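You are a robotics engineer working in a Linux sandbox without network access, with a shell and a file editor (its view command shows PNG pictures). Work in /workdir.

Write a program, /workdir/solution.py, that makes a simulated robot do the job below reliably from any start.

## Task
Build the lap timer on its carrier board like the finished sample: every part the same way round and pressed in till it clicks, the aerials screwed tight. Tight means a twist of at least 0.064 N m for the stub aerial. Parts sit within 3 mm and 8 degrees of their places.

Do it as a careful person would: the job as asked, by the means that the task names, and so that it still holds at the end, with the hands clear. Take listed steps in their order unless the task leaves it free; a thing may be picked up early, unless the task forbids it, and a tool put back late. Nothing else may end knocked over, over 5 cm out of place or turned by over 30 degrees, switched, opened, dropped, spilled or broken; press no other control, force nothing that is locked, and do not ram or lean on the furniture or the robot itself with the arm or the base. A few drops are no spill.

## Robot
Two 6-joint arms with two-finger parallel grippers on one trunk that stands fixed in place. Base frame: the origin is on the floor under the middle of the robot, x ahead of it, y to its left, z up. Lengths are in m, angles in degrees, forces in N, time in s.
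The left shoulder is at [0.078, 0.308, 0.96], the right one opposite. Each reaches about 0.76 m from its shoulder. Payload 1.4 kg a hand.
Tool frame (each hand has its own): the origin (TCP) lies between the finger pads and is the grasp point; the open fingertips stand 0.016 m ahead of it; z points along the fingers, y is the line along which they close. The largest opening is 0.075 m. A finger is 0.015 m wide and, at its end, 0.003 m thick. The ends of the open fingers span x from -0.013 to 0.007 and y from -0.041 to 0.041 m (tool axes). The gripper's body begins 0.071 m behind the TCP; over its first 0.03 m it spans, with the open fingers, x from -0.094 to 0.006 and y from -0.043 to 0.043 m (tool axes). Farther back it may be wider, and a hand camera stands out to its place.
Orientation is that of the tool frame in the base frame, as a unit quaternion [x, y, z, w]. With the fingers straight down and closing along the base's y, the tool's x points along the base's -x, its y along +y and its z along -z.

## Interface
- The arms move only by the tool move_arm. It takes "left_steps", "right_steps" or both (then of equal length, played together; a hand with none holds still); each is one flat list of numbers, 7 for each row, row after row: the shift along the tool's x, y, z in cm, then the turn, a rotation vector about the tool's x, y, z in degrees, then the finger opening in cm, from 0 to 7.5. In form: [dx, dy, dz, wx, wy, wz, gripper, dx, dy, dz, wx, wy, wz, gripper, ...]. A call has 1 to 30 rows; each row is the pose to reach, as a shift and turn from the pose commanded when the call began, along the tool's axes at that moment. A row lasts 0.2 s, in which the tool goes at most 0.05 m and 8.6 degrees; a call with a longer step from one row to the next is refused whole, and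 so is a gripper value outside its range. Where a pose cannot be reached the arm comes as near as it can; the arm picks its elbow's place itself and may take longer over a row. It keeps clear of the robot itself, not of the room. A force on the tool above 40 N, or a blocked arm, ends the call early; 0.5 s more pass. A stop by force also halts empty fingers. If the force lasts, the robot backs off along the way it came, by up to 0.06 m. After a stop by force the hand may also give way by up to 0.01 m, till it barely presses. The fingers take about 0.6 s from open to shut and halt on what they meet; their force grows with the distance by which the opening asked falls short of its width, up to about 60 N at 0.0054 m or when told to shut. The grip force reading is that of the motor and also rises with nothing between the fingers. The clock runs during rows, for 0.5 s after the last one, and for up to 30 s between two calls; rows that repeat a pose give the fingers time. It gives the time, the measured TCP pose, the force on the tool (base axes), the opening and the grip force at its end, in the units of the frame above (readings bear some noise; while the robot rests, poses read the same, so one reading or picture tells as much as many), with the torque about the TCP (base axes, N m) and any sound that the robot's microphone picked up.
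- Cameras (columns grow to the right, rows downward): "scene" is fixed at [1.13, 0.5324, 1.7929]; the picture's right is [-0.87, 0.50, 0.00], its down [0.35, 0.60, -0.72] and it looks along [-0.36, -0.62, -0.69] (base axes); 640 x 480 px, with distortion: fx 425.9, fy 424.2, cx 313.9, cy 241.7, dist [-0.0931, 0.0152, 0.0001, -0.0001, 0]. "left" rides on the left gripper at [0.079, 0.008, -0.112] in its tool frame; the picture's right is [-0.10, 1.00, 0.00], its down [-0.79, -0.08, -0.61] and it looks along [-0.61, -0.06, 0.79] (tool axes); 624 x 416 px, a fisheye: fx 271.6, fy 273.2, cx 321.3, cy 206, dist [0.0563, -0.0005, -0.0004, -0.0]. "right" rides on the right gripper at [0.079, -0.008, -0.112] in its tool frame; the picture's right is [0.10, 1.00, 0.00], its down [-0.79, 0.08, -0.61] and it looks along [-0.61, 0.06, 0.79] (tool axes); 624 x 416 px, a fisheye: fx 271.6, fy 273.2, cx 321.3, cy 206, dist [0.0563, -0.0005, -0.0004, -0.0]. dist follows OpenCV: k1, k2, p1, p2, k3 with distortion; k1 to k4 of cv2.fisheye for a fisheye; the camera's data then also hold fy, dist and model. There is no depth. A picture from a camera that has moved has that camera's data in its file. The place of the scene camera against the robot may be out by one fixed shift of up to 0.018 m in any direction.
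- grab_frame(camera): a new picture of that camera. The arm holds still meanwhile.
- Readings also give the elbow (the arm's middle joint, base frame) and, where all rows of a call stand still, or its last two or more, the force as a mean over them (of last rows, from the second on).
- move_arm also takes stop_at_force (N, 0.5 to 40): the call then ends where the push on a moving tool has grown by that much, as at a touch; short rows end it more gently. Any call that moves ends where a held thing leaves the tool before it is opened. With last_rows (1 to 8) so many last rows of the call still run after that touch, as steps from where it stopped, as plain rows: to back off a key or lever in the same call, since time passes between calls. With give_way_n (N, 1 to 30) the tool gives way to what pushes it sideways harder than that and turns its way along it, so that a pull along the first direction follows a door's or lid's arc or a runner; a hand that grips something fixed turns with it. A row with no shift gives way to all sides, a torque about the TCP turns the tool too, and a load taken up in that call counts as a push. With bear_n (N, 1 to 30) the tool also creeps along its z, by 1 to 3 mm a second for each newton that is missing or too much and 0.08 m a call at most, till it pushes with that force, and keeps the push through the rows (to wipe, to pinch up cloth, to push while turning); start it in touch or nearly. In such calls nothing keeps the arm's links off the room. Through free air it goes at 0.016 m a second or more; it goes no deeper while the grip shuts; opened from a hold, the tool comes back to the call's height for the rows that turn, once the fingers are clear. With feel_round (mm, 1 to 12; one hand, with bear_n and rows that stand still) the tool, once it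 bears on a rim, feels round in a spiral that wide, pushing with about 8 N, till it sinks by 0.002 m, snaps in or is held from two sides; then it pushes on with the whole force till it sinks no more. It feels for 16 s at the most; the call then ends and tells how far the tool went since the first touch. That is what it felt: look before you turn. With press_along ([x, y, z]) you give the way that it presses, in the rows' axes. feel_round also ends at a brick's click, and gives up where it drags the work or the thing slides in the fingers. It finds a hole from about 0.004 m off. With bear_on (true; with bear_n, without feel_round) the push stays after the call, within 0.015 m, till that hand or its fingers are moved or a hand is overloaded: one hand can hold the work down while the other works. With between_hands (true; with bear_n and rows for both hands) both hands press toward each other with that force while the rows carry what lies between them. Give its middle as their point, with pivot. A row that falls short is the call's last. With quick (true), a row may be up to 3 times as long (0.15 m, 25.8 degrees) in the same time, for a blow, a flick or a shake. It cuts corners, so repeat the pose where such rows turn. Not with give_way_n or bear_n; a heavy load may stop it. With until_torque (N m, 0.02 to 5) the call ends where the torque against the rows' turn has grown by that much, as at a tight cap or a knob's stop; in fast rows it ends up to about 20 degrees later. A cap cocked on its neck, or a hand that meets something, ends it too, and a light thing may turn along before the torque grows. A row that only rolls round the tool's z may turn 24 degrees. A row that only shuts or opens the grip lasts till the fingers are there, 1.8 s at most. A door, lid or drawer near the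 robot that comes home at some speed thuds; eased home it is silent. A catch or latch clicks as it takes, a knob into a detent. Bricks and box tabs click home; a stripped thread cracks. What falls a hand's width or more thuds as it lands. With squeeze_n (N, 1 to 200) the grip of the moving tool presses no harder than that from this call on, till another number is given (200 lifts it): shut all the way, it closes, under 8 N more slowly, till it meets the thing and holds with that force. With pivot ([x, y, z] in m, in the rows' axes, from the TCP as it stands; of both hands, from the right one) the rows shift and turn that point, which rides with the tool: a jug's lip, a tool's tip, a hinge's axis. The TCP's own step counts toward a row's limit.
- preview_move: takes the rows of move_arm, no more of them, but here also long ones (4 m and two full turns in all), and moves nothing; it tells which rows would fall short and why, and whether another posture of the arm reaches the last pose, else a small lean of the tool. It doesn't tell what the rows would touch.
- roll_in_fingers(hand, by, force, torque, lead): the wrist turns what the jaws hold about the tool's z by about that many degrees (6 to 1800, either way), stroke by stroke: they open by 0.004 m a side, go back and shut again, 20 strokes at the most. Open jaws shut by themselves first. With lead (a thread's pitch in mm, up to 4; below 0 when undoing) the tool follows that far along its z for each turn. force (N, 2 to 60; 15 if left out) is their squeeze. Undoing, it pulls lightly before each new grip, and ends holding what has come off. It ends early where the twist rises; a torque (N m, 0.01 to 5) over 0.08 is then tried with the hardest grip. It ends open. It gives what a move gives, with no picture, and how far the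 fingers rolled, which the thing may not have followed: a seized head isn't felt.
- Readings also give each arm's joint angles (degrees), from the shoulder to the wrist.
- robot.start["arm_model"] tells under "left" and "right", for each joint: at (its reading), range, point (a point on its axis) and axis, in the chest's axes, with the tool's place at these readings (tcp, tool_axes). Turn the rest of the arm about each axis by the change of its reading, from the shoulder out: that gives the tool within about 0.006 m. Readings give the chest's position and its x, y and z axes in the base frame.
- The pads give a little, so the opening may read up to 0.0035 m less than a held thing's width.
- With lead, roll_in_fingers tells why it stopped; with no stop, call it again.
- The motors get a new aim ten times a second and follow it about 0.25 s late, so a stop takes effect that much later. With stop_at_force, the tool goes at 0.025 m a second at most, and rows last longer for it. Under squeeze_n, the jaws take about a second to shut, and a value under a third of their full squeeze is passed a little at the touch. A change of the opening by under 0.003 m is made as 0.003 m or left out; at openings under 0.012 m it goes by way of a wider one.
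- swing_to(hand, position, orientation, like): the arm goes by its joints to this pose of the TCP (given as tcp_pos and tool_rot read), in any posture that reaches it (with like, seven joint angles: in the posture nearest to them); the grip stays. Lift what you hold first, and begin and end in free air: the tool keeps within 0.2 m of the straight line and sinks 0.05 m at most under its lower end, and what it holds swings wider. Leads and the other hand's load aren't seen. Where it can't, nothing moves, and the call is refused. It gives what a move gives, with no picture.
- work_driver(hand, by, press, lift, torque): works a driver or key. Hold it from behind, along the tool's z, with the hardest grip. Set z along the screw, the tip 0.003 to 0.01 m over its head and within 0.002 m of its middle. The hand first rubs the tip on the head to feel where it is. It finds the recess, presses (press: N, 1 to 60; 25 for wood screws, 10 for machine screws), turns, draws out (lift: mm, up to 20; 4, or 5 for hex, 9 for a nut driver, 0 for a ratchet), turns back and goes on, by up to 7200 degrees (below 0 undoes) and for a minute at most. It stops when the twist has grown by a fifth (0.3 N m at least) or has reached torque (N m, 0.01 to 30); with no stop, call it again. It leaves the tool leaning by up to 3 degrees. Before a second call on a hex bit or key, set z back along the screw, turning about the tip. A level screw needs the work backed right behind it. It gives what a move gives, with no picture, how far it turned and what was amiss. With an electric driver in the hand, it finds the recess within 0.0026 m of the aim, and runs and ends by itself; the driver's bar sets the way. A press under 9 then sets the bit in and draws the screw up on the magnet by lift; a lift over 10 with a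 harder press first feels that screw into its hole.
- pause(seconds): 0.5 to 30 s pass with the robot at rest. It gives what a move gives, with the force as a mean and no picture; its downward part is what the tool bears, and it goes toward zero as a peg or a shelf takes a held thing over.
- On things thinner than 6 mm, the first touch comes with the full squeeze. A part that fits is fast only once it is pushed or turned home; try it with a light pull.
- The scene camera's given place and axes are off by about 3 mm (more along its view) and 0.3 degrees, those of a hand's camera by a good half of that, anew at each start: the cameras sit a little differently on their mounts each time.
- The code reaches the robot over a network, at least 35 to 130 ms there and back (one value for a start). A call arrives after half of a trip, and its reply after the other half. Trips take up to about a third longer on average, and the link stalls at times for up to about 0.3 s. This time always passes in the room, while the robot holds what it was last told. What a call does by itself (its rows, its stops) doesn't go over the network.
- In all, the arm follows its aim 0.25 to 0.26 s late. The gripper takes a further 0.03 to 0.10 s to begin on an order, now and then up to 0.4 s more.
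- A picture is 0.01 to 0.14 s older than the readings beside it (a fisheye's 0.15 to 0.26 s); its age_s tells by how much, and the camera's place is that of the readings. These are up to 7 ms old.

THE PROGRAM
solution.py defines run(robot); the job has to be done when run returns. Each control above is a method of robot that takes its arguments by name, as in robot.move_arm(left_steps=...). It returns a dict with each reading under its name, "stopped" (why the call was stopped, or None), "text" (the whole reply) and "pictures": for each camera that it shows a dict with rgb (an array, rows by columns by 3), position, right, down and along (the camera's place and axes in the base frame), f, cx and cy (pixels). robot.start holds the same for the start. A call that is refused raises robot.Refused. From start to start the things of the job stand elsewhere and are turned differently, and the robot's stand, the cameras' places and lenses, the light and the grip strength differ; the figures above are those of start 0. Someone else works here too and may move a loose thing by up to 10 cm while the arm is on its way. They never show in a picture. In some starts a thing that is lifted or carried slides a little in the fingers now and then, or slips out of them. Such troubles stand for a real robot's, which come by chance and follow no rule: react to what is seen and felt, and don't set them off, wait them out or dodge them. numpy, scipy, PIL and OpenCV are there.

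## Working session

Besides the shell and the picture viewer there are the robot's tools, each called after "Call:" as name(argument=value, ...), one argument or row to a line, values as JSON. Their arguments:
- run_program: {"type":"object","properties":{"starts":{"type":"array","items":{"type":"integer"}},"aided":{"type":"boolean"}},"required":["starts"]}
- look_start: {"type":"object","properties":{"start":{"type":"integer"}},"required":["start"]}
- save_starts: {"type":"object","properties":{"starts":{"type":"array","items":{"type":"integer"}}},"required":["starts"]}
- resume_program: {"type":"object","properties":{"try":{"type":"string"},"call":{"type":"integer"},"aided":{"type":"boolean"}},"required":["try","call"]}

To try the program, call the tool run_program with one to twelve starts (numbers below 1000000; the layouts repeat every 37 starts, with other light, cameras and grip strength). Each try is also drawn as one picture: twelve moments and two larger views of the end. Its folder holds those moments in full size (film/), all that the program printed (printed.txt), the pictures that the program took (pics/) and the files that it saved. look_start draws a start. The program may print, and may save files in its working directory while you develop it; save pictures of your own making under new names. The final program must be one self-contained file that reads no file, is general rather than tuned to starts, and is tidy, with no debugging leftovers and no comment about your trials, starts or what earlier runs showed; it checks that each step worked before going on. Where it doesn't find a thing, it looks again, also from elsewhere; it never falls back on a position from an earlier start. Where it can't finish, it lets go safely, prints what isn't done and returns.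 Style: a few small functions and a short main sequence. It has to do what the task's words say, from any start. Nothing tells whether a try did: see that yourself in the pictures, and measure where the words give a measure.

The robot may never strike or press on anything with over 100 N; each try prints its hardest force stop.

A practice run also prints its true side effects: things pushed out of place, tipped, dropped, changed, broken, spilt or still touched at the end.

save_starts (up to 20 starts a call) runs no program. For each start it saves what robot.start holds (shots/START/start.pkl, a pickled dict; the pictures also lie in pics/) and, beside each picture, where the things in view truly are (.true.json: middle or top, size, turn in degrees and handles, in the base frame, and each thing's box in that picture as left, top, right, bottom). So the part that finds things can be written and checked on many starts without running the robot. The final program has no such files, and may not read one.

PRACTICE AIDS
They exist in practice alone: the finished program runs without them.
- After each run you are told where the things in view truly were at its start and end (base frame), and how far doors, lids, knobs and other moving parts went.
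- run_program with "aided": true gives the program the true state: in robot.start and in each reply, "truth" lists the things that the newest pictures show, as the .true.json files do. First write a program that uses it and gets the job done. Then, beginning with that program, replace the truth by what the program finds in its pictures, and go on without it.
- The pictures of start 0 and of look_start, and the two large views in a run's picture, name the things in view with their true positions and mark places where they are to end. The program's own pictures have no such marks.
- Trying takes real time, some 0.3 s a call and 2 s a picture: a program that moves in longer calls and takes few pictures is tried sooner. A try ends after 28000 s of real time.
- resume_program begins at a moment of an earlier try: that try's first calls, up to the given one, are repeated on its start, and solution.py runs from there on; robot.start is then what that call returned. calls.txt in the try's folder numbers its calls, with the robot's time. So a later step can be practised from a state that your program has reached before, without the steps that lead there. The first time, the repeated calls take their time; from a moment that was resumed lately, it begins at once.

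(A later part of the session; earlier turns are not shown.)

View /workdir/v/m.png

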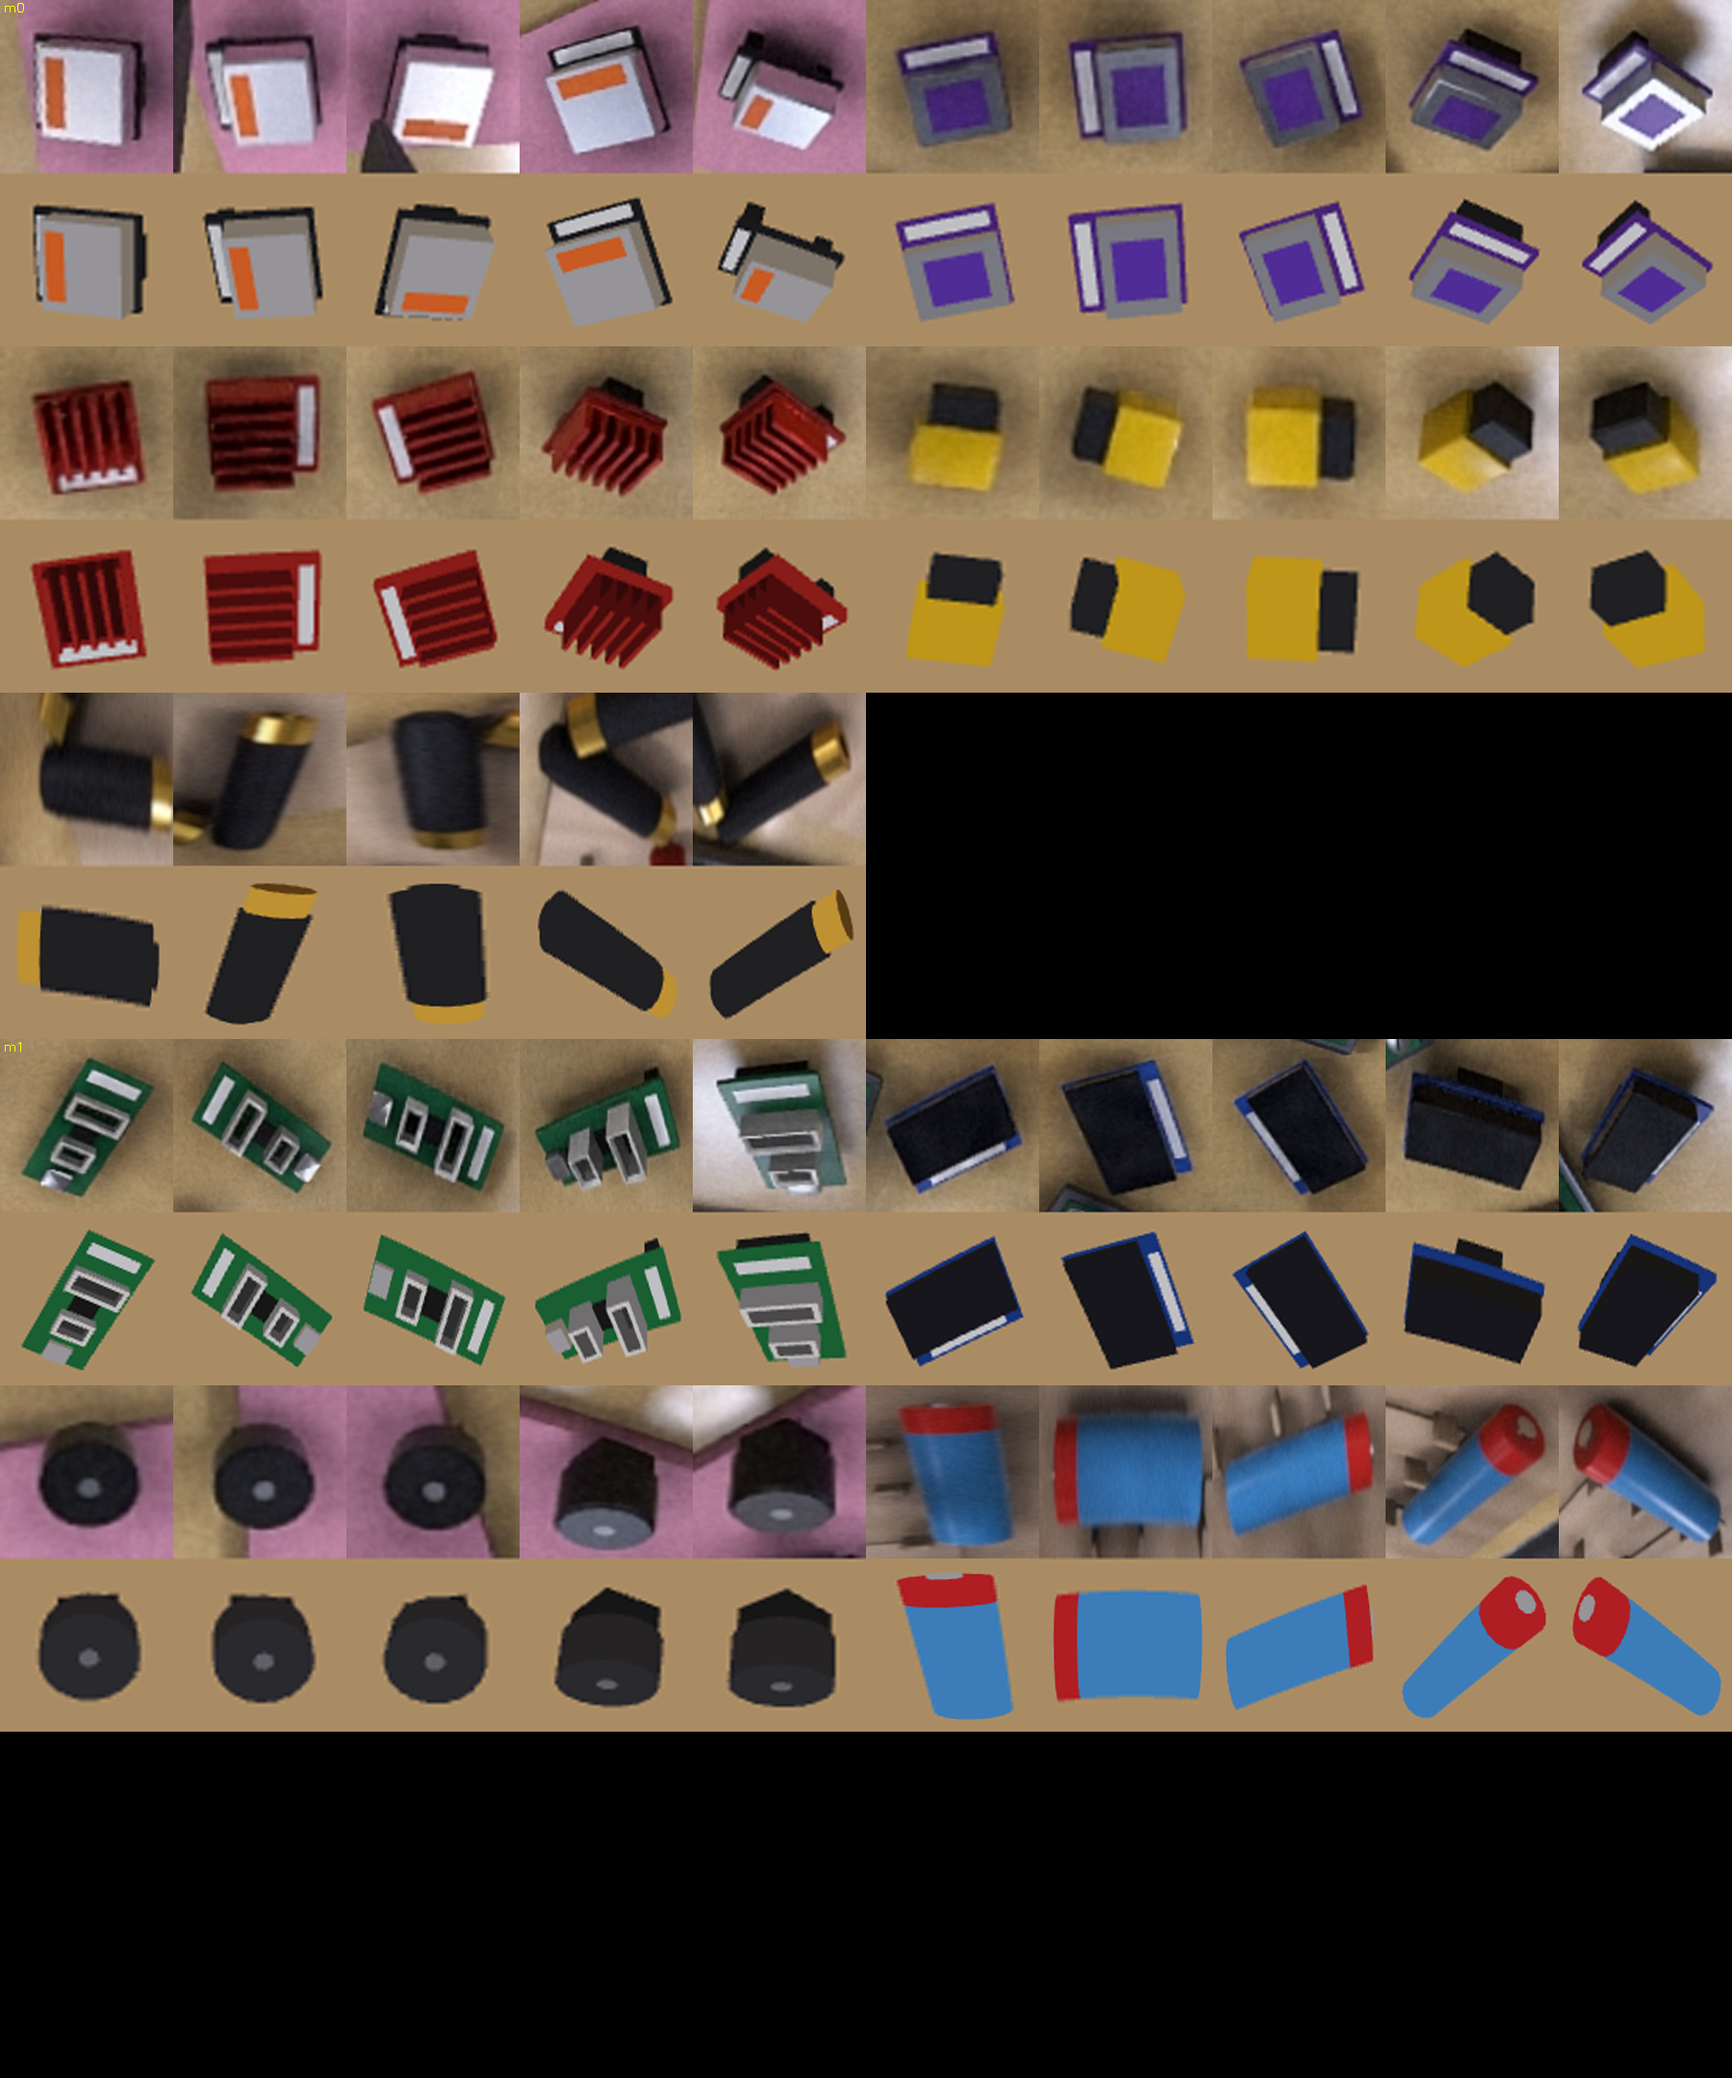

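```bash
cd /workdir && ls -la && cat vis.py
```

```text
total 1164
drwxr-xr-x  8 agent agent   4096 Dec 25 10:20 .
drwxr-xr-x 22 root  root    4096 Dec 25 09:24 ..
drwxr-xr-x  2 agent agent   4096 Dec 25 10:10 __pycache__
-rw-r--r--  1 agent agent   1775 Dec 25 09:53 ba.py
-rw-r--r--  1 agent agent   1857 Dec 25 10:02 bmodel.py
-rw-r--r--  1 agent agent   1374 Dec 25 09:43 boards.json
-rw-r--r--  1 agent agent   1180 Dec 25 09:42 common_dev.py
-rw-r--r--  1 agent agent   8034 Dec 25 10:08 core.py
-rw-r--r--  1 agent agent   1199 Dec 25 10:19 dv.py
-rw-r--r--  1 agent agent   1015 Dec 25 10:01 g0.pkl
-rw-r--r--  1 agent agent   1015 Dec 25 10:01 g1.pkl
-rw-r--r--  1 agent agent   3666 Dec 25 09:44 lib0.py
-rw-r--r--  1 agent agent    887 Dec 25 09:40 mont.py
-rw-r--r--  1 agent agent   3060 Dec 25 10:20 o0.txt
-rw-r--r--  1 agent agent   2260 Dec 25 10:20 o1.txt
-rw-r--r--  1 agent agent    859 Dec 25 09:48 pg.py
-rw-r--r--  1 agent agent 525519 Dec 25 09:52 pg33.pkl
-rw-r--r--  1 agent agent 525519 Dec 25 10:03 pg33b.pkl
drwxr-xr-x  2 agent agent   4096 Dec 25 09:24 pics
-rw-r--r--  1 agent agent   3610 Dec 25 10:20 pm0.py
drwxr-xr-x  6 agent agent   4096 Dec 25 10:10 runs
drwxr-xr-x 39 agent agent   4096 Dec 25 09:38 shots
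-rw-r--r--  1 agent agent   1346 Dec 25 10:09 solution.py
drwxr-xr-x  3 agent agent   4096 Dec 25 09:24 start0
-rw-r--r--  1 agent agent    635 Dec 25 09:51 t1.py
-rw-r--r--  1 agent agent    978 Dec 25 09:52 t2.py
-rw-r--r--  1 agent agent    387 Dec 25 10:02 t2b.py
-rw-r--r--  1 agent agent    386 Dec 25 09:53 t3.py
-rw-r--r--  1 agent agent   1698 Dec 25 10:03 t4.py
-rw-r--r--  1 agent agent   1744 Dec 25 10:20 t5.py
drwxr-xr-x  2 agent agent   4096 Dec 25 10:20 v
-rw-r--r--  1 agent agent   8265 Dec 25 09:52 vis.py
import numpy as np, cv2
from scipy.spatial.transform import Rotation as Rot
cv2.setNumThreads(1)
inv=np.linalg.inv
F32=np.float32
def rot(axis,deg): return Rot.from_euler(axis,deg,degrees=True).as_matrix()
def frame(R=np.eye(3),p=(0,0,0)):
    T=np.eye(4);T[:3,:3]=R;T[:3,3]=p;return T
def step(x): return frame(Rot.from_rotvec(x[3:]).as_matrix(),x[:3])
def gap(A,B):
    D=inv(A)@B;return np.r_[D[:3,3],Rot.from_matrix(D[:3,:3]).as_rotvec()]
def put(T,P): return np.asarray(P)@T[:3,:3].T+T[:3,3]
def blur(a,s): return cv2.GaussianBlur(a,(0,0),s)
class Lens:
    def __init__(s,p):
        s.f=np.array([p['f'],p['fy']]);s.c=np.array([p['cx'],p['cy']]);s.k=p['dist'];s.h,s.w=p['rgb'].shape[:2]
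        px=np.stack(np.meshgrid(np.arange(s.w),np.arange(s.h)),-1)
        sub=np.array([[-1,-3],[3,-1],[1,3],[-3,1]])/8
        s.rays=np.ascontiguousarray(np.moveaxis(s.ray(px[:,:,None]+sub),-1,0),F32)
        s.ok=np.linalg.norm((px-s.c)/s.f,axis=-1)<1.15
    def bend(s,t):
        k=s.k;t2=t*t;return t*(1+t2*(k[0]+t2*(k[1]+t2*(k[2]+t2*k[3]))))
    def pixel(s,P):
        r=np.hypot(P[...,0],P[...,1])+1e-12
        return P[...,:2]*(s.bend(np.arctan2(r,P[...,2]))/r)[...,None]*s.f+s.c
    def ray(s,px):
        u=(np.asarray(px)-s.c)/s.f;r=np.linalg.norm(u,axis=-1,keepdims=True)+1e-12
        ts=np.linspace(0,1.6,3000);t=np.interp(r,s.bend(ts),ts)
        return np.concatenate([u/r*np.sin(t),np.cos(t)],-1)
def prism(poly,z0,z1,side,top=None,T=None,bottom=None):
    a=np.array(poly,float);b=np.roll(a,-1,0);n=(b-a)[:,::-1]*[1,-1];n/=np.linalg.norm(n,axis=1,keepdims=True)
    N=np.r_[[[0,0,1],[0,0,-1]],np.c_[n,0*n[:,0]]];d=np.r_[z1,-z0,(n*a).sum(1)]/1000
    if np.ptp(a,axis=0).max()>30: a=np.concatenate([a+(b-a)*u for u in np.arange(0,1,.1)])
    V=np.r_[np.c_[a,0*a[:,0]+z0],np.c_[a,0*a[:,0]+z1]]/1000
    C=np.array([top or side,bottom or side]+[side]*len(n),F32)
    return moved((N,d,V,C),T) if T is not None else (N,d,V,C)
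def moved(s,T):
    N=s[0]@T[:3,:3].T;return N,s[1]+N@T[:3,3],put(T,s[2]),s[3]
def box(x,y,sx,sy,*a,**k): return prism(np.array([[1,1],[-1,1],[-1,-1],[1,-1]])*[sx/2,sy/2]+[x,y],*a,**k)
def rod(x,y,d,*a,n=14,ph=0,**k):
    t=(np.arange(n)+ph)*2*np.pi/n;return prism(np.c_[np.cos(t),np.sin(t)]*d/2+[x,y],*a,**k)
def cast(lens,bodies,roi):
    """bodies: [(solids, pose in the camera)]; gives face index and inverse range per sample, and the faces' data"""
    x0,y0,x1,y1=roi;rays=lens.rays[:,y0:y1,x0:x1]
    face=np.zeros(rays.shape[1:],np.int32);near=np.zeros(rays.shape[1:],F32);k=1;cols=[np.zeros((1,3),F32)];own=[[-1]];nor=[np.zeros((1,3))]
    for b,(solids,T) in enumerate(bodies):
        R=T[:3,:3];o=-R.T@T[:3,3]
        st=np.cumsum([0]+[len(s[2]) for s in solids[:-1]])
        px=lens.pixel(put(T,np.concatenate([s[2] for s in solids])))-[x0,y0]
        lo=np.maximum(np.minimum.reduceat(px,st)-1,0).astype(int);hi=np.minimum(np.maximum.reduceat(px,st)+2.5,[x1-x0,y1-y0]).astype(int)
        for (N,d,V,C),(a,c),(e,g) in zip(solids,lo,hi):
            if e>a and g>c:
                m=d-N@o;ent=np.flatnonzero(m<0)
                if len(ent):
                    S=((N@R.T)/m[:,None]).astype(F32)@rays[:,c:g,a:e].reshape(3,-1)
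                    Se=S[ent];sin=Se.min(0);nv=near[c:g,a:e]
                    hit=(sin>S[m>=0].max(0))&(sin>nv.ravel());h3=hit.reshape(nv.shape)
                    nv[h3]=sin[hit];face[c:g,a:e][h3]=k+ent[Se[:,hit].argmin(0)]
            k+=len(d);cols.append(C);own.append([b]*len(d));nor.append(N)
    return face,near,np.concatenate(cols),np.concatenate(own),np.concatenate(nor)
def bounds(lens,solids,T,pad):
    px=lens.pixel(put(T,np.concatenate([s[2] for s in solids])))
    a=np.clip(px.min(0)-pad,0,[lens.w-8,lens.h-8]).astype(int);b=np.clip(px.max(0)+pad,a+8,[lens.w,lens.h]).astype(int)
    return a[0],a[1],b[0],b[1]
def mean4(a): return (a[:,:,0]+a[:,:,1]+a[:,:,2]+a[:,:,3])*F32(.25)
def paint(I,face,cols,kind,use,sig,C=None,field=5):
    """The drawing in the colours that suit the picture best: one for each kind of face, shaded smoothly on the large ones."""
    g=kind[face];n=kind.max()+1
    if C is None:
        C=np.zeros((n,3),F32);C[kind]=cols
        m=use&(g.min(2)>0)
        if m.any(): C*=np.clip(I[m].mean(0)/(mean4(C[g])[m].mean(0)+1),.6,1.8).mean()
        m=use&(g.max(2)==0)
        C[0]=np.median(I[m],0) if m.any() else 120
    gi=g[use].ravel();cnt=np.bincount(gi,minlength=n)
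    big=[k for k in np.flatnonzero(cnt>12000) if k]+[0]
    cover=[blur(mean4((g==k).astype(F32)),sig) for k in big]
    for it in range(2):
        R=blur(mean4(C[g]),sig);E=I-R
        for m in cover:
            w=m**4*use;s=field*sig
            R+=m[...,None]*blur(E*w[...,None],s)/(blur(w,s)+.01)[...,None]
        if it==0:
            E=np.clip(I-R,-50,50)[use]
            C=C+np.stack([np.bincount(gi,np.repeat(E[:,c],4),n) for c in range(3)],1).astype(F32)/(cnt[:,None]+20).astype(F32)
    return R,C
def kinds(cols,nor,own):
    key=np.c_[own,cols,np.round(nor*1.4)]
    return np.unique(key,axis=0,return_inverse=True)[1].ravel()
def weigh(E,R):
    e=blur((E*E).sum(2),1.5)
    return 1/(1+e/500)**2
def system(lens,rgb,bodies,roi,sig,C=None,mask=None):
    x0,y0,x1,y1=roi
    face,near,cols,own,nor=cast(lens,bodies,roi);kind=kinds(cols,nor,own)
    use=lens.ok[y0:y1,x0:x1].copy()
    if mask is not None: use&=mask[y0:y1,x0:x1]
    use&=cv2.dilate((own[face]>0).any(2).astype(np.uint8),np.ones((3,3),np.uint8),iterations=int(2+sig))==0
    I=rgb[y0:y1,x0:x1].astype(F32)
    I=blur(I,np.sqrt(sig*sig-.45))
    R,C=paint(I,face,cols,kind,use,sig,C);E=I-R
    close=cv2.dilate(np.where(own[face]==0,near,0).max(2),np.ones((3,3),np.uint8),iterations=int(sig+.6))
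    gx,gy=[cv2.Sobel(R,-1,a,1-a,scale=1/8) for a in(1,0)]
    m=use&(close>0)&((gx*gx+gy*gy).sum(2)>9)
    P=lens.rays[:,y0:y1,x0:x1][:,m].mean(2).T/close[m][:,None]
    return dict(P=P,m=m,gx=gx[m],gy=gy[m],E=E,w=weigh(E,R)[m],R=R,I=I,C=C,face=face,kind=kind,cols=cols,use=use)
def motion(lens,T,P):
    Q=put(inv(T),P);u=lens.pixel(put(T,Q))
    return np.stack([(lens.pixel(put(T@step(d),Q))-u)*1e5 for d in np.eye(6)*1e-5],-1)
def align(lens,rgb,solids,T,others=(),prior=None,sigs=(2,2,1.3,1.3,.9,.9,.9),mask=None,pad=8):
    C=None;T0=T
    for sig in sigs:
        roi=bounds(lens,solids,T,pad)
        s=system(lens,rgb,[(solids,T),*others],roi,sig,C,mask);C=s['C']
        if len(s['P'])<20: return T,None,s
        D=motion(lens,T,s['P']);gx,gy,E,w=s['gx'],s['gy'],s['E'][s['m']],s['w']
        u,v=D[:,0],D[:,1]
        a,b,c=(gx*gx).sum(1)*w,(gx*gy).sum(1)*w,(gy*gy).sum(1)*w
        H=u.T@(a[:,None]*u+b[:,None]*v)+v.T@(b[:,None]*u+c[:,None]*v)
        g=-(u.T@((gx*E).sum(1)*w)+v.T@((gy*E).sum(1)*w))
        k=1/(60*sig)**2;H*=k;g*=k
        W=prior if prior is not None else np.diag([1/.02**2]*3+[1/.1**2]*3)
        x=np.linalg.solve(H+W,g+W@gap(T,T0));T=T@step(x)
    s['roi']=roi;s['x']=x
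    return T,H,s
def snap(lens,rgb,solids,T,reach,size,mask,W):
    """Coarse fit: patches of the drawing are sought in the picture."""
    from scipy.optimize import least_squares
    roi=x0,y0,x1,y1=bounds(lens,solids,T,4)
    face,near,cols,own,nor=cast(lens,[(solids,T)],roi);cols[0]=(170,140,90)
    R=blur(mean4(cols[face]),1.2);I=cv2.copyMakeBorder(blur(rgb.astype(F32),1),*[reach]*4,cv2.BORDER_REPLICATE)
    R=R-blur(R,5);I=I-blur(I,5)
    near=near.mean(2);ok=(mask&lens.ok)[y0:y1,x0:x1]
    P=[];U=[]
    for y in range(0,y1-y0-size+1,size//2):
        for x in range(0,x1-x0-size+1,size//2):
            t=R[y:y+size,x:x+size];cy,cx=y+size//2,x+size//2
            if face[cy,cx].min()==0 or ok[y:y+size,x:x+size].mean()<.85 or t.std()<8: continue
            sc=cv2.matchTemplate(I[y0+y:y0+y+size+2*reach,x0+x:x0+x+size+2*reach],t,cv2.TM_CCOEFF_NORMED)
            _,best,_,at=cv2.minMaxLoc(sc)
            if best>.45:
                px=np.array([x0+cx,y0+cy]);P.append(lens.ray(px)/near[cy,cx]);U.append(px+at-reach)
    if len(P)<5: return T,0
    Q=put(inv(T),np.array(P));U=np.array(U)
    x=np.zeros(6)
    for fs in (reach/4,1.5):
        x=least_squares(lambda x:np.r_[(lens.pixel(put(T@step(x),Q))-U).ravel(),W*x],x,loss='cauchy',f_scale=fs,x_scale=[.01]*3+[.05]*3).x
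    T=T@step(x)
    return T,int((np.linalg.norm(lens.pixel(put(T,Q))-U,axis=1)<2.5).sum())
```

```bash
cd /workdir && cat core.py && cat bmodel.py && cat pm0.py
```

```text
from vis import *
from bmodel import *
from scipy.optimize import least_squares
import pickle,time
np.set_printoptions(precision=2,suppress=True,linewidth=170)
DOWN=np.diag([-1.,1,-1]);U=np.r_[[1e3]*3,[57.3]*3]
PCB_Z=.7676;BENCH=.76
def grip(p,yaw=0,pitch=0,roll=0): return frame(rot('z',yaw)@rot('y',-pitch)@rot('z',roll)@DOWN,p)
def shift(T,d): return frame(T[:3,:3],T[:3,3]+d)
def turn(i,deg):
    c,s=np.cos(np.radians(deg)),np.sin(np.radians(deg));a,b=(i+1)%3,(i+2)%3
    R=np.eye(3);R[a,a]=R[b,b]=c;R[b,a]=s;R[a,b]=-s;return R
def fk(s,q):
    R=turn(2,-s*q[0]);p=np.array([.06,.3*s,.96])+R@[.02,0,0]
    for a,d in((q[1],(0,0,.264)),(q[2]-90,(.245,0,.06)),(q[3]-90,(0,0,-.074))):
        R=R@turn(1,a);p=p+R@d
    R=R@turn(0,s*(q[4]-90))@turn(2,s*q[5])
    return frame(R@DOWN,p+R@[-.044,0,-.1663])
def ik(s,T):
    w=T[:3,3]+T[:3,:3]@[-.044,0,-.1663]-[.06,.3*s,.96]
    az=np.arctan2(w[1],w[0]);R=turn(2,-np.degrees(az))@T[:3,:3]@DOWN
    ph,al,be=np.arctan2(R[0,2],R[2,2]),-np.arcsin(R[1,2]),np.arctan2(R[1,0],R[1,1])
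    r=np.hypot(w[0],w[1])-.02+.074*np.sin(ph);z=w[2]+.074*np.cos(ph)
    d=np.hypot(r,z);L1,L2=.264,np.hypot(.245,.06)
    e=np.arccos(np.clip((d*d-L1*L1-L2*L2)/(2*L1*L2),-1,1))
    q2=np.arctan2(r,z)-np.arctan2(L2*np.sin(e),L1+L2*np.cos(e));q3=e+np.arctan2(.06,.245)
    return np.degrees([-s*az,q2,q3,ph-q2-q3+np.pi,np.pi/2+s*al,s*be]),L1+L2-d
def given(p):
    u,_,vt=np.linalg.svd(np.stack([p['right'],p['down'],p['along']],1));return frame(u@vt,p['position'])
def sag(q):
    a=np.radians(q);r3=.264*np.sin(a[1]);r4=.2522*np.sin(a[1]+a[2]-.2402);c=-.1*np.sin(a[1]+a[2]+a[3]-np.pi)
    return np.array([0,c+r4*1.8+r3*3,c+r4*1.8,c,0,0])
SAG=np.array([0,0,1.8,7.5,0,0])
class Arm:
    def __init__(s,bot,name,side):
        s.bot,s.name,s.side=bot,name,side;s.err=np.zeros(18);s.open=7.5
        s.aim=s.reading();s.lens=Lens(bot.robot.start['pictures'][name])
        a=np.radians(5.6)*-side;b=np.radians(37.75)
        R=turn(2,90+side*5.6)@turn(0,-37.75)
        s.mount0=frame(R,[.0789,.0077*side,-.1123])
    def get(s,k): return np.array(s.bot.last[s.name+'_'+k])
    def joints(s): return np.delete(s.get('joint angles'),2)
    def reading(s): return frame(Rot.from_quat(s.get('tool_rot')).as_matrix(),s.get('tcp_pos'))
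    def bend(s,q,e=None):
        e=s.err if e is None else e
        return fk(s.side,q+e[:6]+(SAG+e[12:18])*sag(q))@inv(fk(s.side,q))
    def mount(s,e=None): return s.mount0@step((s.err if e is None else e)[6:12]/U)
    def now(s): return s.bend(s.joints())@s.reading()
    def told(s,T):
        A=T
        for _ in range(3): A=inv(s.bend(ik(s.side,A)[0]))@T
        return A
    def room(s,T):
        q,m=ik(s.side,s.told(T));return min(m*500,88-abs(q[3]),118-abs(q[5]),88-abs(q[4]-90),175-q[2])
    def show(s,tag=''):
        r=s.bot.last;E=inv(s.aim)@s.reading()
        extra={k:v for k,v in r.items() if k not in('text','truth','pictures','time','chest position','chest axes') and not k.startswith(('left_','right_','stopped in')) and 'joints allow' not in k and v is not None}
        print(f" {tag} t={r['time']} p={(inv(s.bot.B)@s.now())[:3,3]*1e3} lag={(s.reading()[:3,3]-s.aim[:3,3])*1e3} F={s.get('contact_force')} M={s.get('ft_torque')} w={s.get('grip_width')} gf={s.get('grip_force')}",extra or '',flush=True)
    def send(s,rows,tag='',**kw):
        for k in range(0,len(rows),30):
            C=inv(s.aim);flat=[]
            for T in rows[k:k+30]:
                D=C@T;flat+=[*(D[:3,3]*100),*Rot.from_matrix(D[:3,:3]).as_rotvec(degrees=True),s.open]
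            r=s.bot.last=s.bot.robot.move_arm(**{s.name+'_steps':[float(x) for x in flat]},**kw)
            s.aim=T
            if tag or r['stopped'] or any('out of reach' in k for k in r): s.show(tag)
            if r['stopped'] or any('out of reach' in k for k in r) or 'bear_n' in kw:
                s.aim=s.reading();return False
        return True
    def go(s,*Ts,g=None,v=.035,w=7.5,hold=1,raw=False,**kw):
        if g is not None: s.open=g
        rows=[];A=s.aim
        for T in Ts:
            T=T if raw else s.told(T);x=gap(A,T);n=int(max(np.linalg.norm(x[:3])/v,np.degrees(np.linalg.norm(x[3:]))/w))+1
            rows+=[A@step(x*i/n) for i in range(1,n+1)];A=T
        return s.send(rows+[A]*hold,**kw)
    def settle(s,T,tol=(.5,.5,1.5),tries=5,tag=''):
        for i in range(tries):
            d=T[:3,3]-s.now()[:3,3]
            if (np.abs(d)*1e3<tol).all(): break
            s.go(shift(s.aim,d*np.array([.8,.8,.5])*(np.abs(d)*1e3>np.array(tol)/2)),raw=True,hold=0)
        if tag: s.show(f'{tag} settled {i} {(T[:3,3]-s.now()[:3,3])*1e3}')
    def look(s,tag=''):
        f=s.bot.robot.grab_frame(camera=s.name);p=f['pictures'][s.name]
        v=dict(h=s.name,tag=tag,rgb=p['rgb'],q=s.joints(),tool=given(p)@inv(s.mount0),w=float(s.get('grip_width')),truth=f.get('truth'),read={k:x for k,x in s.bot.last.items() if k not in('pictures','truth')})
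        v['cam']=s.camera(v);v['hands']={a.name:a.now() for a in s.bot.arms};v['err']=s.err.copy();s.bot.log.append(v);return v
    def camera(s,v,e=None): return s.bend(v['q'],e)@v['tool']@s.mount(e)
M0=pickle.load(open('/workdir/pg33b.pkl','rb'))[1]
class Bot:
    def __init__(s,robot):
        s.robot=robot;s.last=robot.start;s.log=[];s.sights=[];s.B=np.eye(4)
        s.left,s.right=s.arms=Arm(s,'left',1),Arm(s,'right',-1);s.solids=board()
    def sight(s,arm,v,coarse=False,mask=None,others=()):
        T=inv(arm.camera(v))@s.B;m=M0[arm.name] if mask is None else mask;T0=T
        if coarse: T,n=snap(arm.lens,v['rgb'],s.solids,T,45,40,m,np.r_[[50]*3,[15]*3])
        T,n=snap(arm.lens,v['rgb'],s.solids,T,10,28,m,np.r_[[100]*3,[20]*3])
        T,H,r=align(arm.lens,v['rgb'],s.solids,T,others,mask=m,sigs=(1.5,1.1,.9,.9))
        print('sight',arm.name,n,gap(T0,T)*U,r['w'].mean().round(2))
        v['board']=T
        if n>20: s.sights.append((arm,v,T,np.linalg.cholesky(inv(inv(H)+np.diag((np.r_[[.5]*3,[.15]*3]/U)**2))).T));s.calibrate()
        v['cam']=arm.camera(v);return T
    def calibrate(s):
        sd=np.r_[[2]*6,1.2,1.2,1.7,[.15]*3,1e-3,.4,.7,2,1e-3,1e-3]
        def B(x): return frame(turn(2,x[2]),[x[0]/1e3,x[1]/1e3,PCB_Z])
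        def res(x):
            e={s.left:x[3:21],s.right:x[21:]}
            return np.concatenate([W@gap(T,inv(a.camera(v,e[a]))@B(x)) for a,v,T,W in s.sights]+[x[3:21]/sd,x[21:]/sd,[x[2]/1.]])
        x=np.r_[s.B[:2,3]*1e3,np.degrees(np.arctan2(s.B[1,0],s.B[0,0])),s.left.err,s.right.err]
        for _ in range(2):
            r=res(x);J=np.stack([res(x+d)-r for d in np.eye(39)*1e-3],1)*1e3;x=x-np.linalg.lstsq(J,r,rcond=None)[0]
        s.B=B(x);s.left.err,s.right.err=x[3:21],x[21:]
    def save(s): pickle.dump(dict(log=s.log,B=s.B,err={a.name:a.err for a in s.arms},sights=[(a.name,{k:v[k] for k in('q','tool')},T,W) for a,v,T,W in s.sights]),open('log.pkl','wb'))
    def load(s,f):
        d=pickle.load(open(f,'rb'));s.B=d['B']
        for a in s.arms: a.err=d['err'][a.name];a.open=min(7.5,float(a.get('grip_width'))*100)
        s.sights=[(getattr(s,n),v,T,W) for n,v,T,W in d['sights']];return d
    def start(s):
        p=s.robot.start['pictures']['scene']
        from common_dev import ortho
        res=.002;im=ortho(p,0.25,0.85,-0.55,0.4,0.768,res).astype(float)+8
        g=((im[...,1]>1.12*im[...,2])&(im[...,1]>1.02*im[...,0])).astype(np.float32)
        k=lambda w,h: cv2.blur(g,(int(w/res),int(h/res)))*int(w/res)*int(h/res)
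        sc=2*k(.22,.14)-k(.25,.17);sc[:,int((0.4+0.14)/res):]=-1e9
        i,j=np.unravel_index(sc.argmax(),sc.shape);s.B=frame(p=[0.85-i*res,0.4-j*res,PCB_Z])
        for a in s.arms[::-1]:
            for k,(d,yaw,pitch) in enumerate([((0.02,.05,.12),0,10),((.03,.0,.06),-50,10),((.05,.07,.05),20,25)]):
                while a.room(T:=grip(s.B[:3,3]+np.array(d)*[1,a.side,1],yaw*a.side,pitch))<4: pitch+=3;d=np.array(d)-[.004,0,0]
                a.go(T,hold=2);s.sight(a,a.look('cal'),coarse=k==0)
            a.go(shift(T,[0,0,.08]),grip([.38,.33*a.side,.92],0,10))
        print('B',s.B[:3,3]*1e3,s.left.err,s.right.err)
from vis import *
PCB=(38,100,62);BASE=(68,70,84);RIM=(190,188,186);WALL=(112,110,110);INNER=(75,73,73);HOLE=(45,45,45);SILK=(190,205,200);BLK=(34,32,38);RED=(175,42,42);GRN=(60,160,70);GOLD=(170,135,45);GREY=(100,98,108);TEXT=(115,150,132)
def socket(x,y,sx,sy,z=0,h=6.8,w=1.5):
    S=[box(x+s*(sx-w)/2,y,w,sy,z,z+h,WALL,RIM) for s in(1,-1)]+[box(x,y+s*(sy-w)/2,sx-2*w,w,z,z+h,WALL,RIM) for s in(1,-1)]
    for N,d,V,C in S: C[2:][N[2:,:2]@(V.mean(0)[:2]*1000-[x,y])<-.5]=INNER
    return S+[box(x,y,sx-w,sy-w,z,z+.3,HOLE)]
def outline(x,y,sx,sy,w=.6):
    return [box(x+s*sx/2,y,w,sy,0,.05,SILK) for s in(1,-1)]+[box(x,y+s*sy/2,sx,w,0,.05,SILK) for s in(1,-1)]
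def bay(x,y,sx,sy,d,l,s): return socket(x+d,y,8.05,l+3.6)+socket(x-d,y,8.05,s+3.6)+outline(x,y,sx+3,sy+3)+[box(x,y,4.5,min(sy-3,29),0,.05,TEXT)]
def board():
    S=[box(0,0,140.6,219.6,-2,0,PCB),box(0,0,146.3,225.6,-7.7,-2,BASE)]
    for y in(-81,-27,27,81): S+=bay(30,y,28,24,10,18,11)+[rod(58,y,11,0,5.9,GOLD,n=6,ph=.5),rod(58,y,5.5,0,10.8,GOLD,n=10)]
    S+=bay(-32,4,48,22,19,16,10)+bay(-10,-44,26,40,9,26,14)+bay(-10,-93,24,20,8,15,9)
    S+=socket(58,54,12.6,14.6)+socket(58,-54,13.6,13.6)
    for y,c in((-32,RED),(-61,GRN)): S+=[box(-50,y,11.8,11.8,0,4.8,c),rod(-50,y,3.9,0,8.5,BLK,n=8)]
    S+=[box(-50,-93,12.8,12.8,0,6.7,GREY),rod(-50,-93,6,0,16,WALL,n=10)]
    for x in(-14,-50):
        S+=[box(x,68,19,72,0,1.8,BLK),box(x,33.6,19,3.2,0,13.8,BLK,RED),box(x,102.4,19,3.2,0,13.8,BLK)]
        S+=[box(x+a*10.9,68+b*23.7,2.7,7.6,0,10.8,BLK) for a in(1,-1) for b in(1,-1)]
        S+=[box(x,53.2,2.3,9.6,0,1.9,RED),box(x,53.2,9.6,2.3,0,1.9,RED)]
    S+=[rod(a*66,b*105.5,6,0,1.5,WALL,n=8) for a in(1,-1) for b in(1,-1)]
    for x,y,sx,sy in [(45,54,4,15),(45,-54,3.5,19),(-62,-32,5,18),(-62,-61,4.5,19),(-64,-91,5,19),(-66,67,4.5,52)]: S.append(box(x,y,sx,sy,0,.05,TEXT))
    return S
from vis import *
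from bmodel import *
PIN=(22,22,22);WHITE=(190,190,195);CAN=(150,148,152);CANS=(125,115,105)
def module(g,sx,sy,d,l,s,c):
    z=g['hh'];return [box(d,0,g['hw'],l,0,z,PIN),box(-d,0,g['hw'],s,0,z,PIN),box(0,0,sx,sy,z,z+g['pt'],c),box(g['wx'],0,g['ww'],g['wl'],z,z+g['pt']+.2,WHITE)]
def receiver(g): return module(g,g['sx'],g['sy'],10,18,11,(25,25,28))+[box(g['cx'],0,g['cl'],g['cw'],8,g['h'],CANS,CAN),box(g['ox'],0,g['ol'],g['ow'],8,g['h']+.1,(200,90,35))]
def processor(g): return module(g,g['sx'],g['sy'],19,16,10,(25,95,50))+socket(g['a'],0,8.05,g['al'],8.1,g['sh'])+socket(g['b'],0,8.05,g['bl'],8.1,g['sh'])+[box(g['ux'],0,g['ul'],g['uw'],8,g['uh'],CANS,CAN),box(g['kx'],0,g['ks'],g['ks'],8,9,PIN)]
def logger(g): return module(g,g['sx'],g['sy'],8,15,9,(70,35,115))+[box(g['cx'],0,g['cl'],g['cw'],8,g['h'],CANS,(120,120,128)),box(g['ox'],0,g['ol'],g['ow'],8,g['h']+.1,(80,45,150))]
def display(g): return module(g,g['sx'],g['sy'],9,26,14,(22,50,120))+[box(g['cx'],0,g['cl'],g['cw'],8,g['h'],(25,22,22),(22,22,28))]
def power(g): return module(g,g['sx'],g['sy'],8,15,9,(135,28,25))+[box(g['cx'],k*g['fp'],g['cl'],g['fw'],8,g['h'],(75,12,12),(140,32,28)) for k in range(-2,3)]+[box(g['cx'],0,g['cl'],g['fp']*4,8,g['fb'],(50,8,8))]
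def buzzer(g): return [box(0,0,g['px'],g['py'],0,g['hh'],(23,22,22)),rod(0,0,g['d'],g['hh'],g['h'],(38,35,36),(42,42,46),n=20),rod(0,0,g['dd'],g['hh'],g['h']+.1,(95,95,102),n=8)]
def fuse(g): return [box(0,0,g['px'],g['py'],0,g['hh'],(32,32,34)),box(0,0,g['sx'],g['sy'],g['hh'],g['h'],(190,150,25))]
def cell(g):
    T=frame(rot('x',90));return [rod(0,0,g['d'],-32.5,g['r'],(60,125,185),T=T,n=16),rod(0,0,g['d2'],g['r'],g['e'],(175,30,35),T=T,n=16),rod(0,0,g['bd'],0,g['be'],CAN,T=T,n=8)]
def aerial(g): return [rod(0,0,g['nd'],0,g['nh'],(190,145,50),bottom=(90,60,20),n=12),rod(0,0,g['d'],g['nh'],g['h'],(32,31,34),n=14),rod(0,0,g['td'],g['nh'],g['th'],(32,31,34),n=14)]
M=dict(hh=6.5,hw=4.5,pt=1.6)
PM={'video receiver module':(receiver,dict(M,sx=28,sy=24,wx=11.5,ww=3,wl=20,cx=-2,cl=22,cw=22,h=15,ox=4.5,ol=5,ow=16)),
'green processor module':(processor,dict(M,sx=48,sy=22,wx=20.5,ww=4,wl=16,a=8,al=18.6,b=-8,bl=12.6,sh=6.8,ux=-20,ul=7,uw=8,uh=11,kx=0,ks=7)),
'purple logger module':(logger,dict(M,sx=24,sy=22,wx=9.5,ww=3,wl=18,cx=-2,cl=18,cw=19,h=13,ox=-2,ol=11,ow=12)),
'blue display module':(display,dict(M,sx=26,sy=40,wx=10.5,ww=3,wl=30,cx=-2,cl=20,cw=38,h=14)),
'red power module':(power,dict(M,sx=24,sy=20,wx=9.5,ww=3,wl=16,cx=-2,cl=17,fp=3.6,fw=1.4,h=16,fb=10)),
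'round buzzer':(buzzer,dict(px=10,py=10,hh=7,d=16,h=17,dd=3.5)),
'yellow fuse':(fuse,dict(px=9,py=11,hh=7,sx=12,sy=14,h=20)),
'round cell':(cell,dict(d=18,d2=18.2,r=21,e=32,bd=7,be=33)),
'stub aerial':(aerial,dict(nd=11,nh=9,d=13,h=47,td=9,th=50))}
def slide(lens,rgb,S,T,reach,mask=None):
    x0,y0,x1,y1=roi=bounds(lens,S,T,4)
    face,near,cols,own,nor=cast(lens,[(S,T)],roi)
    I=cv2.copyMakeBorder(rgb,*[reach]*4,cv2.BORDER_REPLICATE)[y0:y1+2*reach,x0:x1+2*reach].astype(F32)
    cols[0]=np.median(I.reshape(-1,3),0);R=blur(mean4(cols[face]),1)
    sc=cv2.matchTemplate(blur(I,.7),R,cv2.TM_CCOEFF_NORMED);_,best,_,at=cv2.minMaxLoc(sc)
    r=np.linalg.norm(T[:3,3]);return frame(T[:3,:3],lens.ray(lens.pixel(T[:3,3])+at-reach)*r),best
def overlay(lens,rgb,S,T,others=(),k=4,pad=10):
    x0,y0,x1,y1=roi=bounds(lens,S,T,pad)
    face,near,cols,own,nor=cast(lens,[(S,T),*others],roi);cols[0]=(170,140,100)
    R=mean4(cols[face]).astype(np.uint8);I=rgb[y0:y1,x0:x1]
    return np.ascontiguousarray(cv2.resize(np.vstack([I,R])[:,:,::-1],None,fx=k,fy=k,interpolation=cv2.INTER_CUBIC))
```

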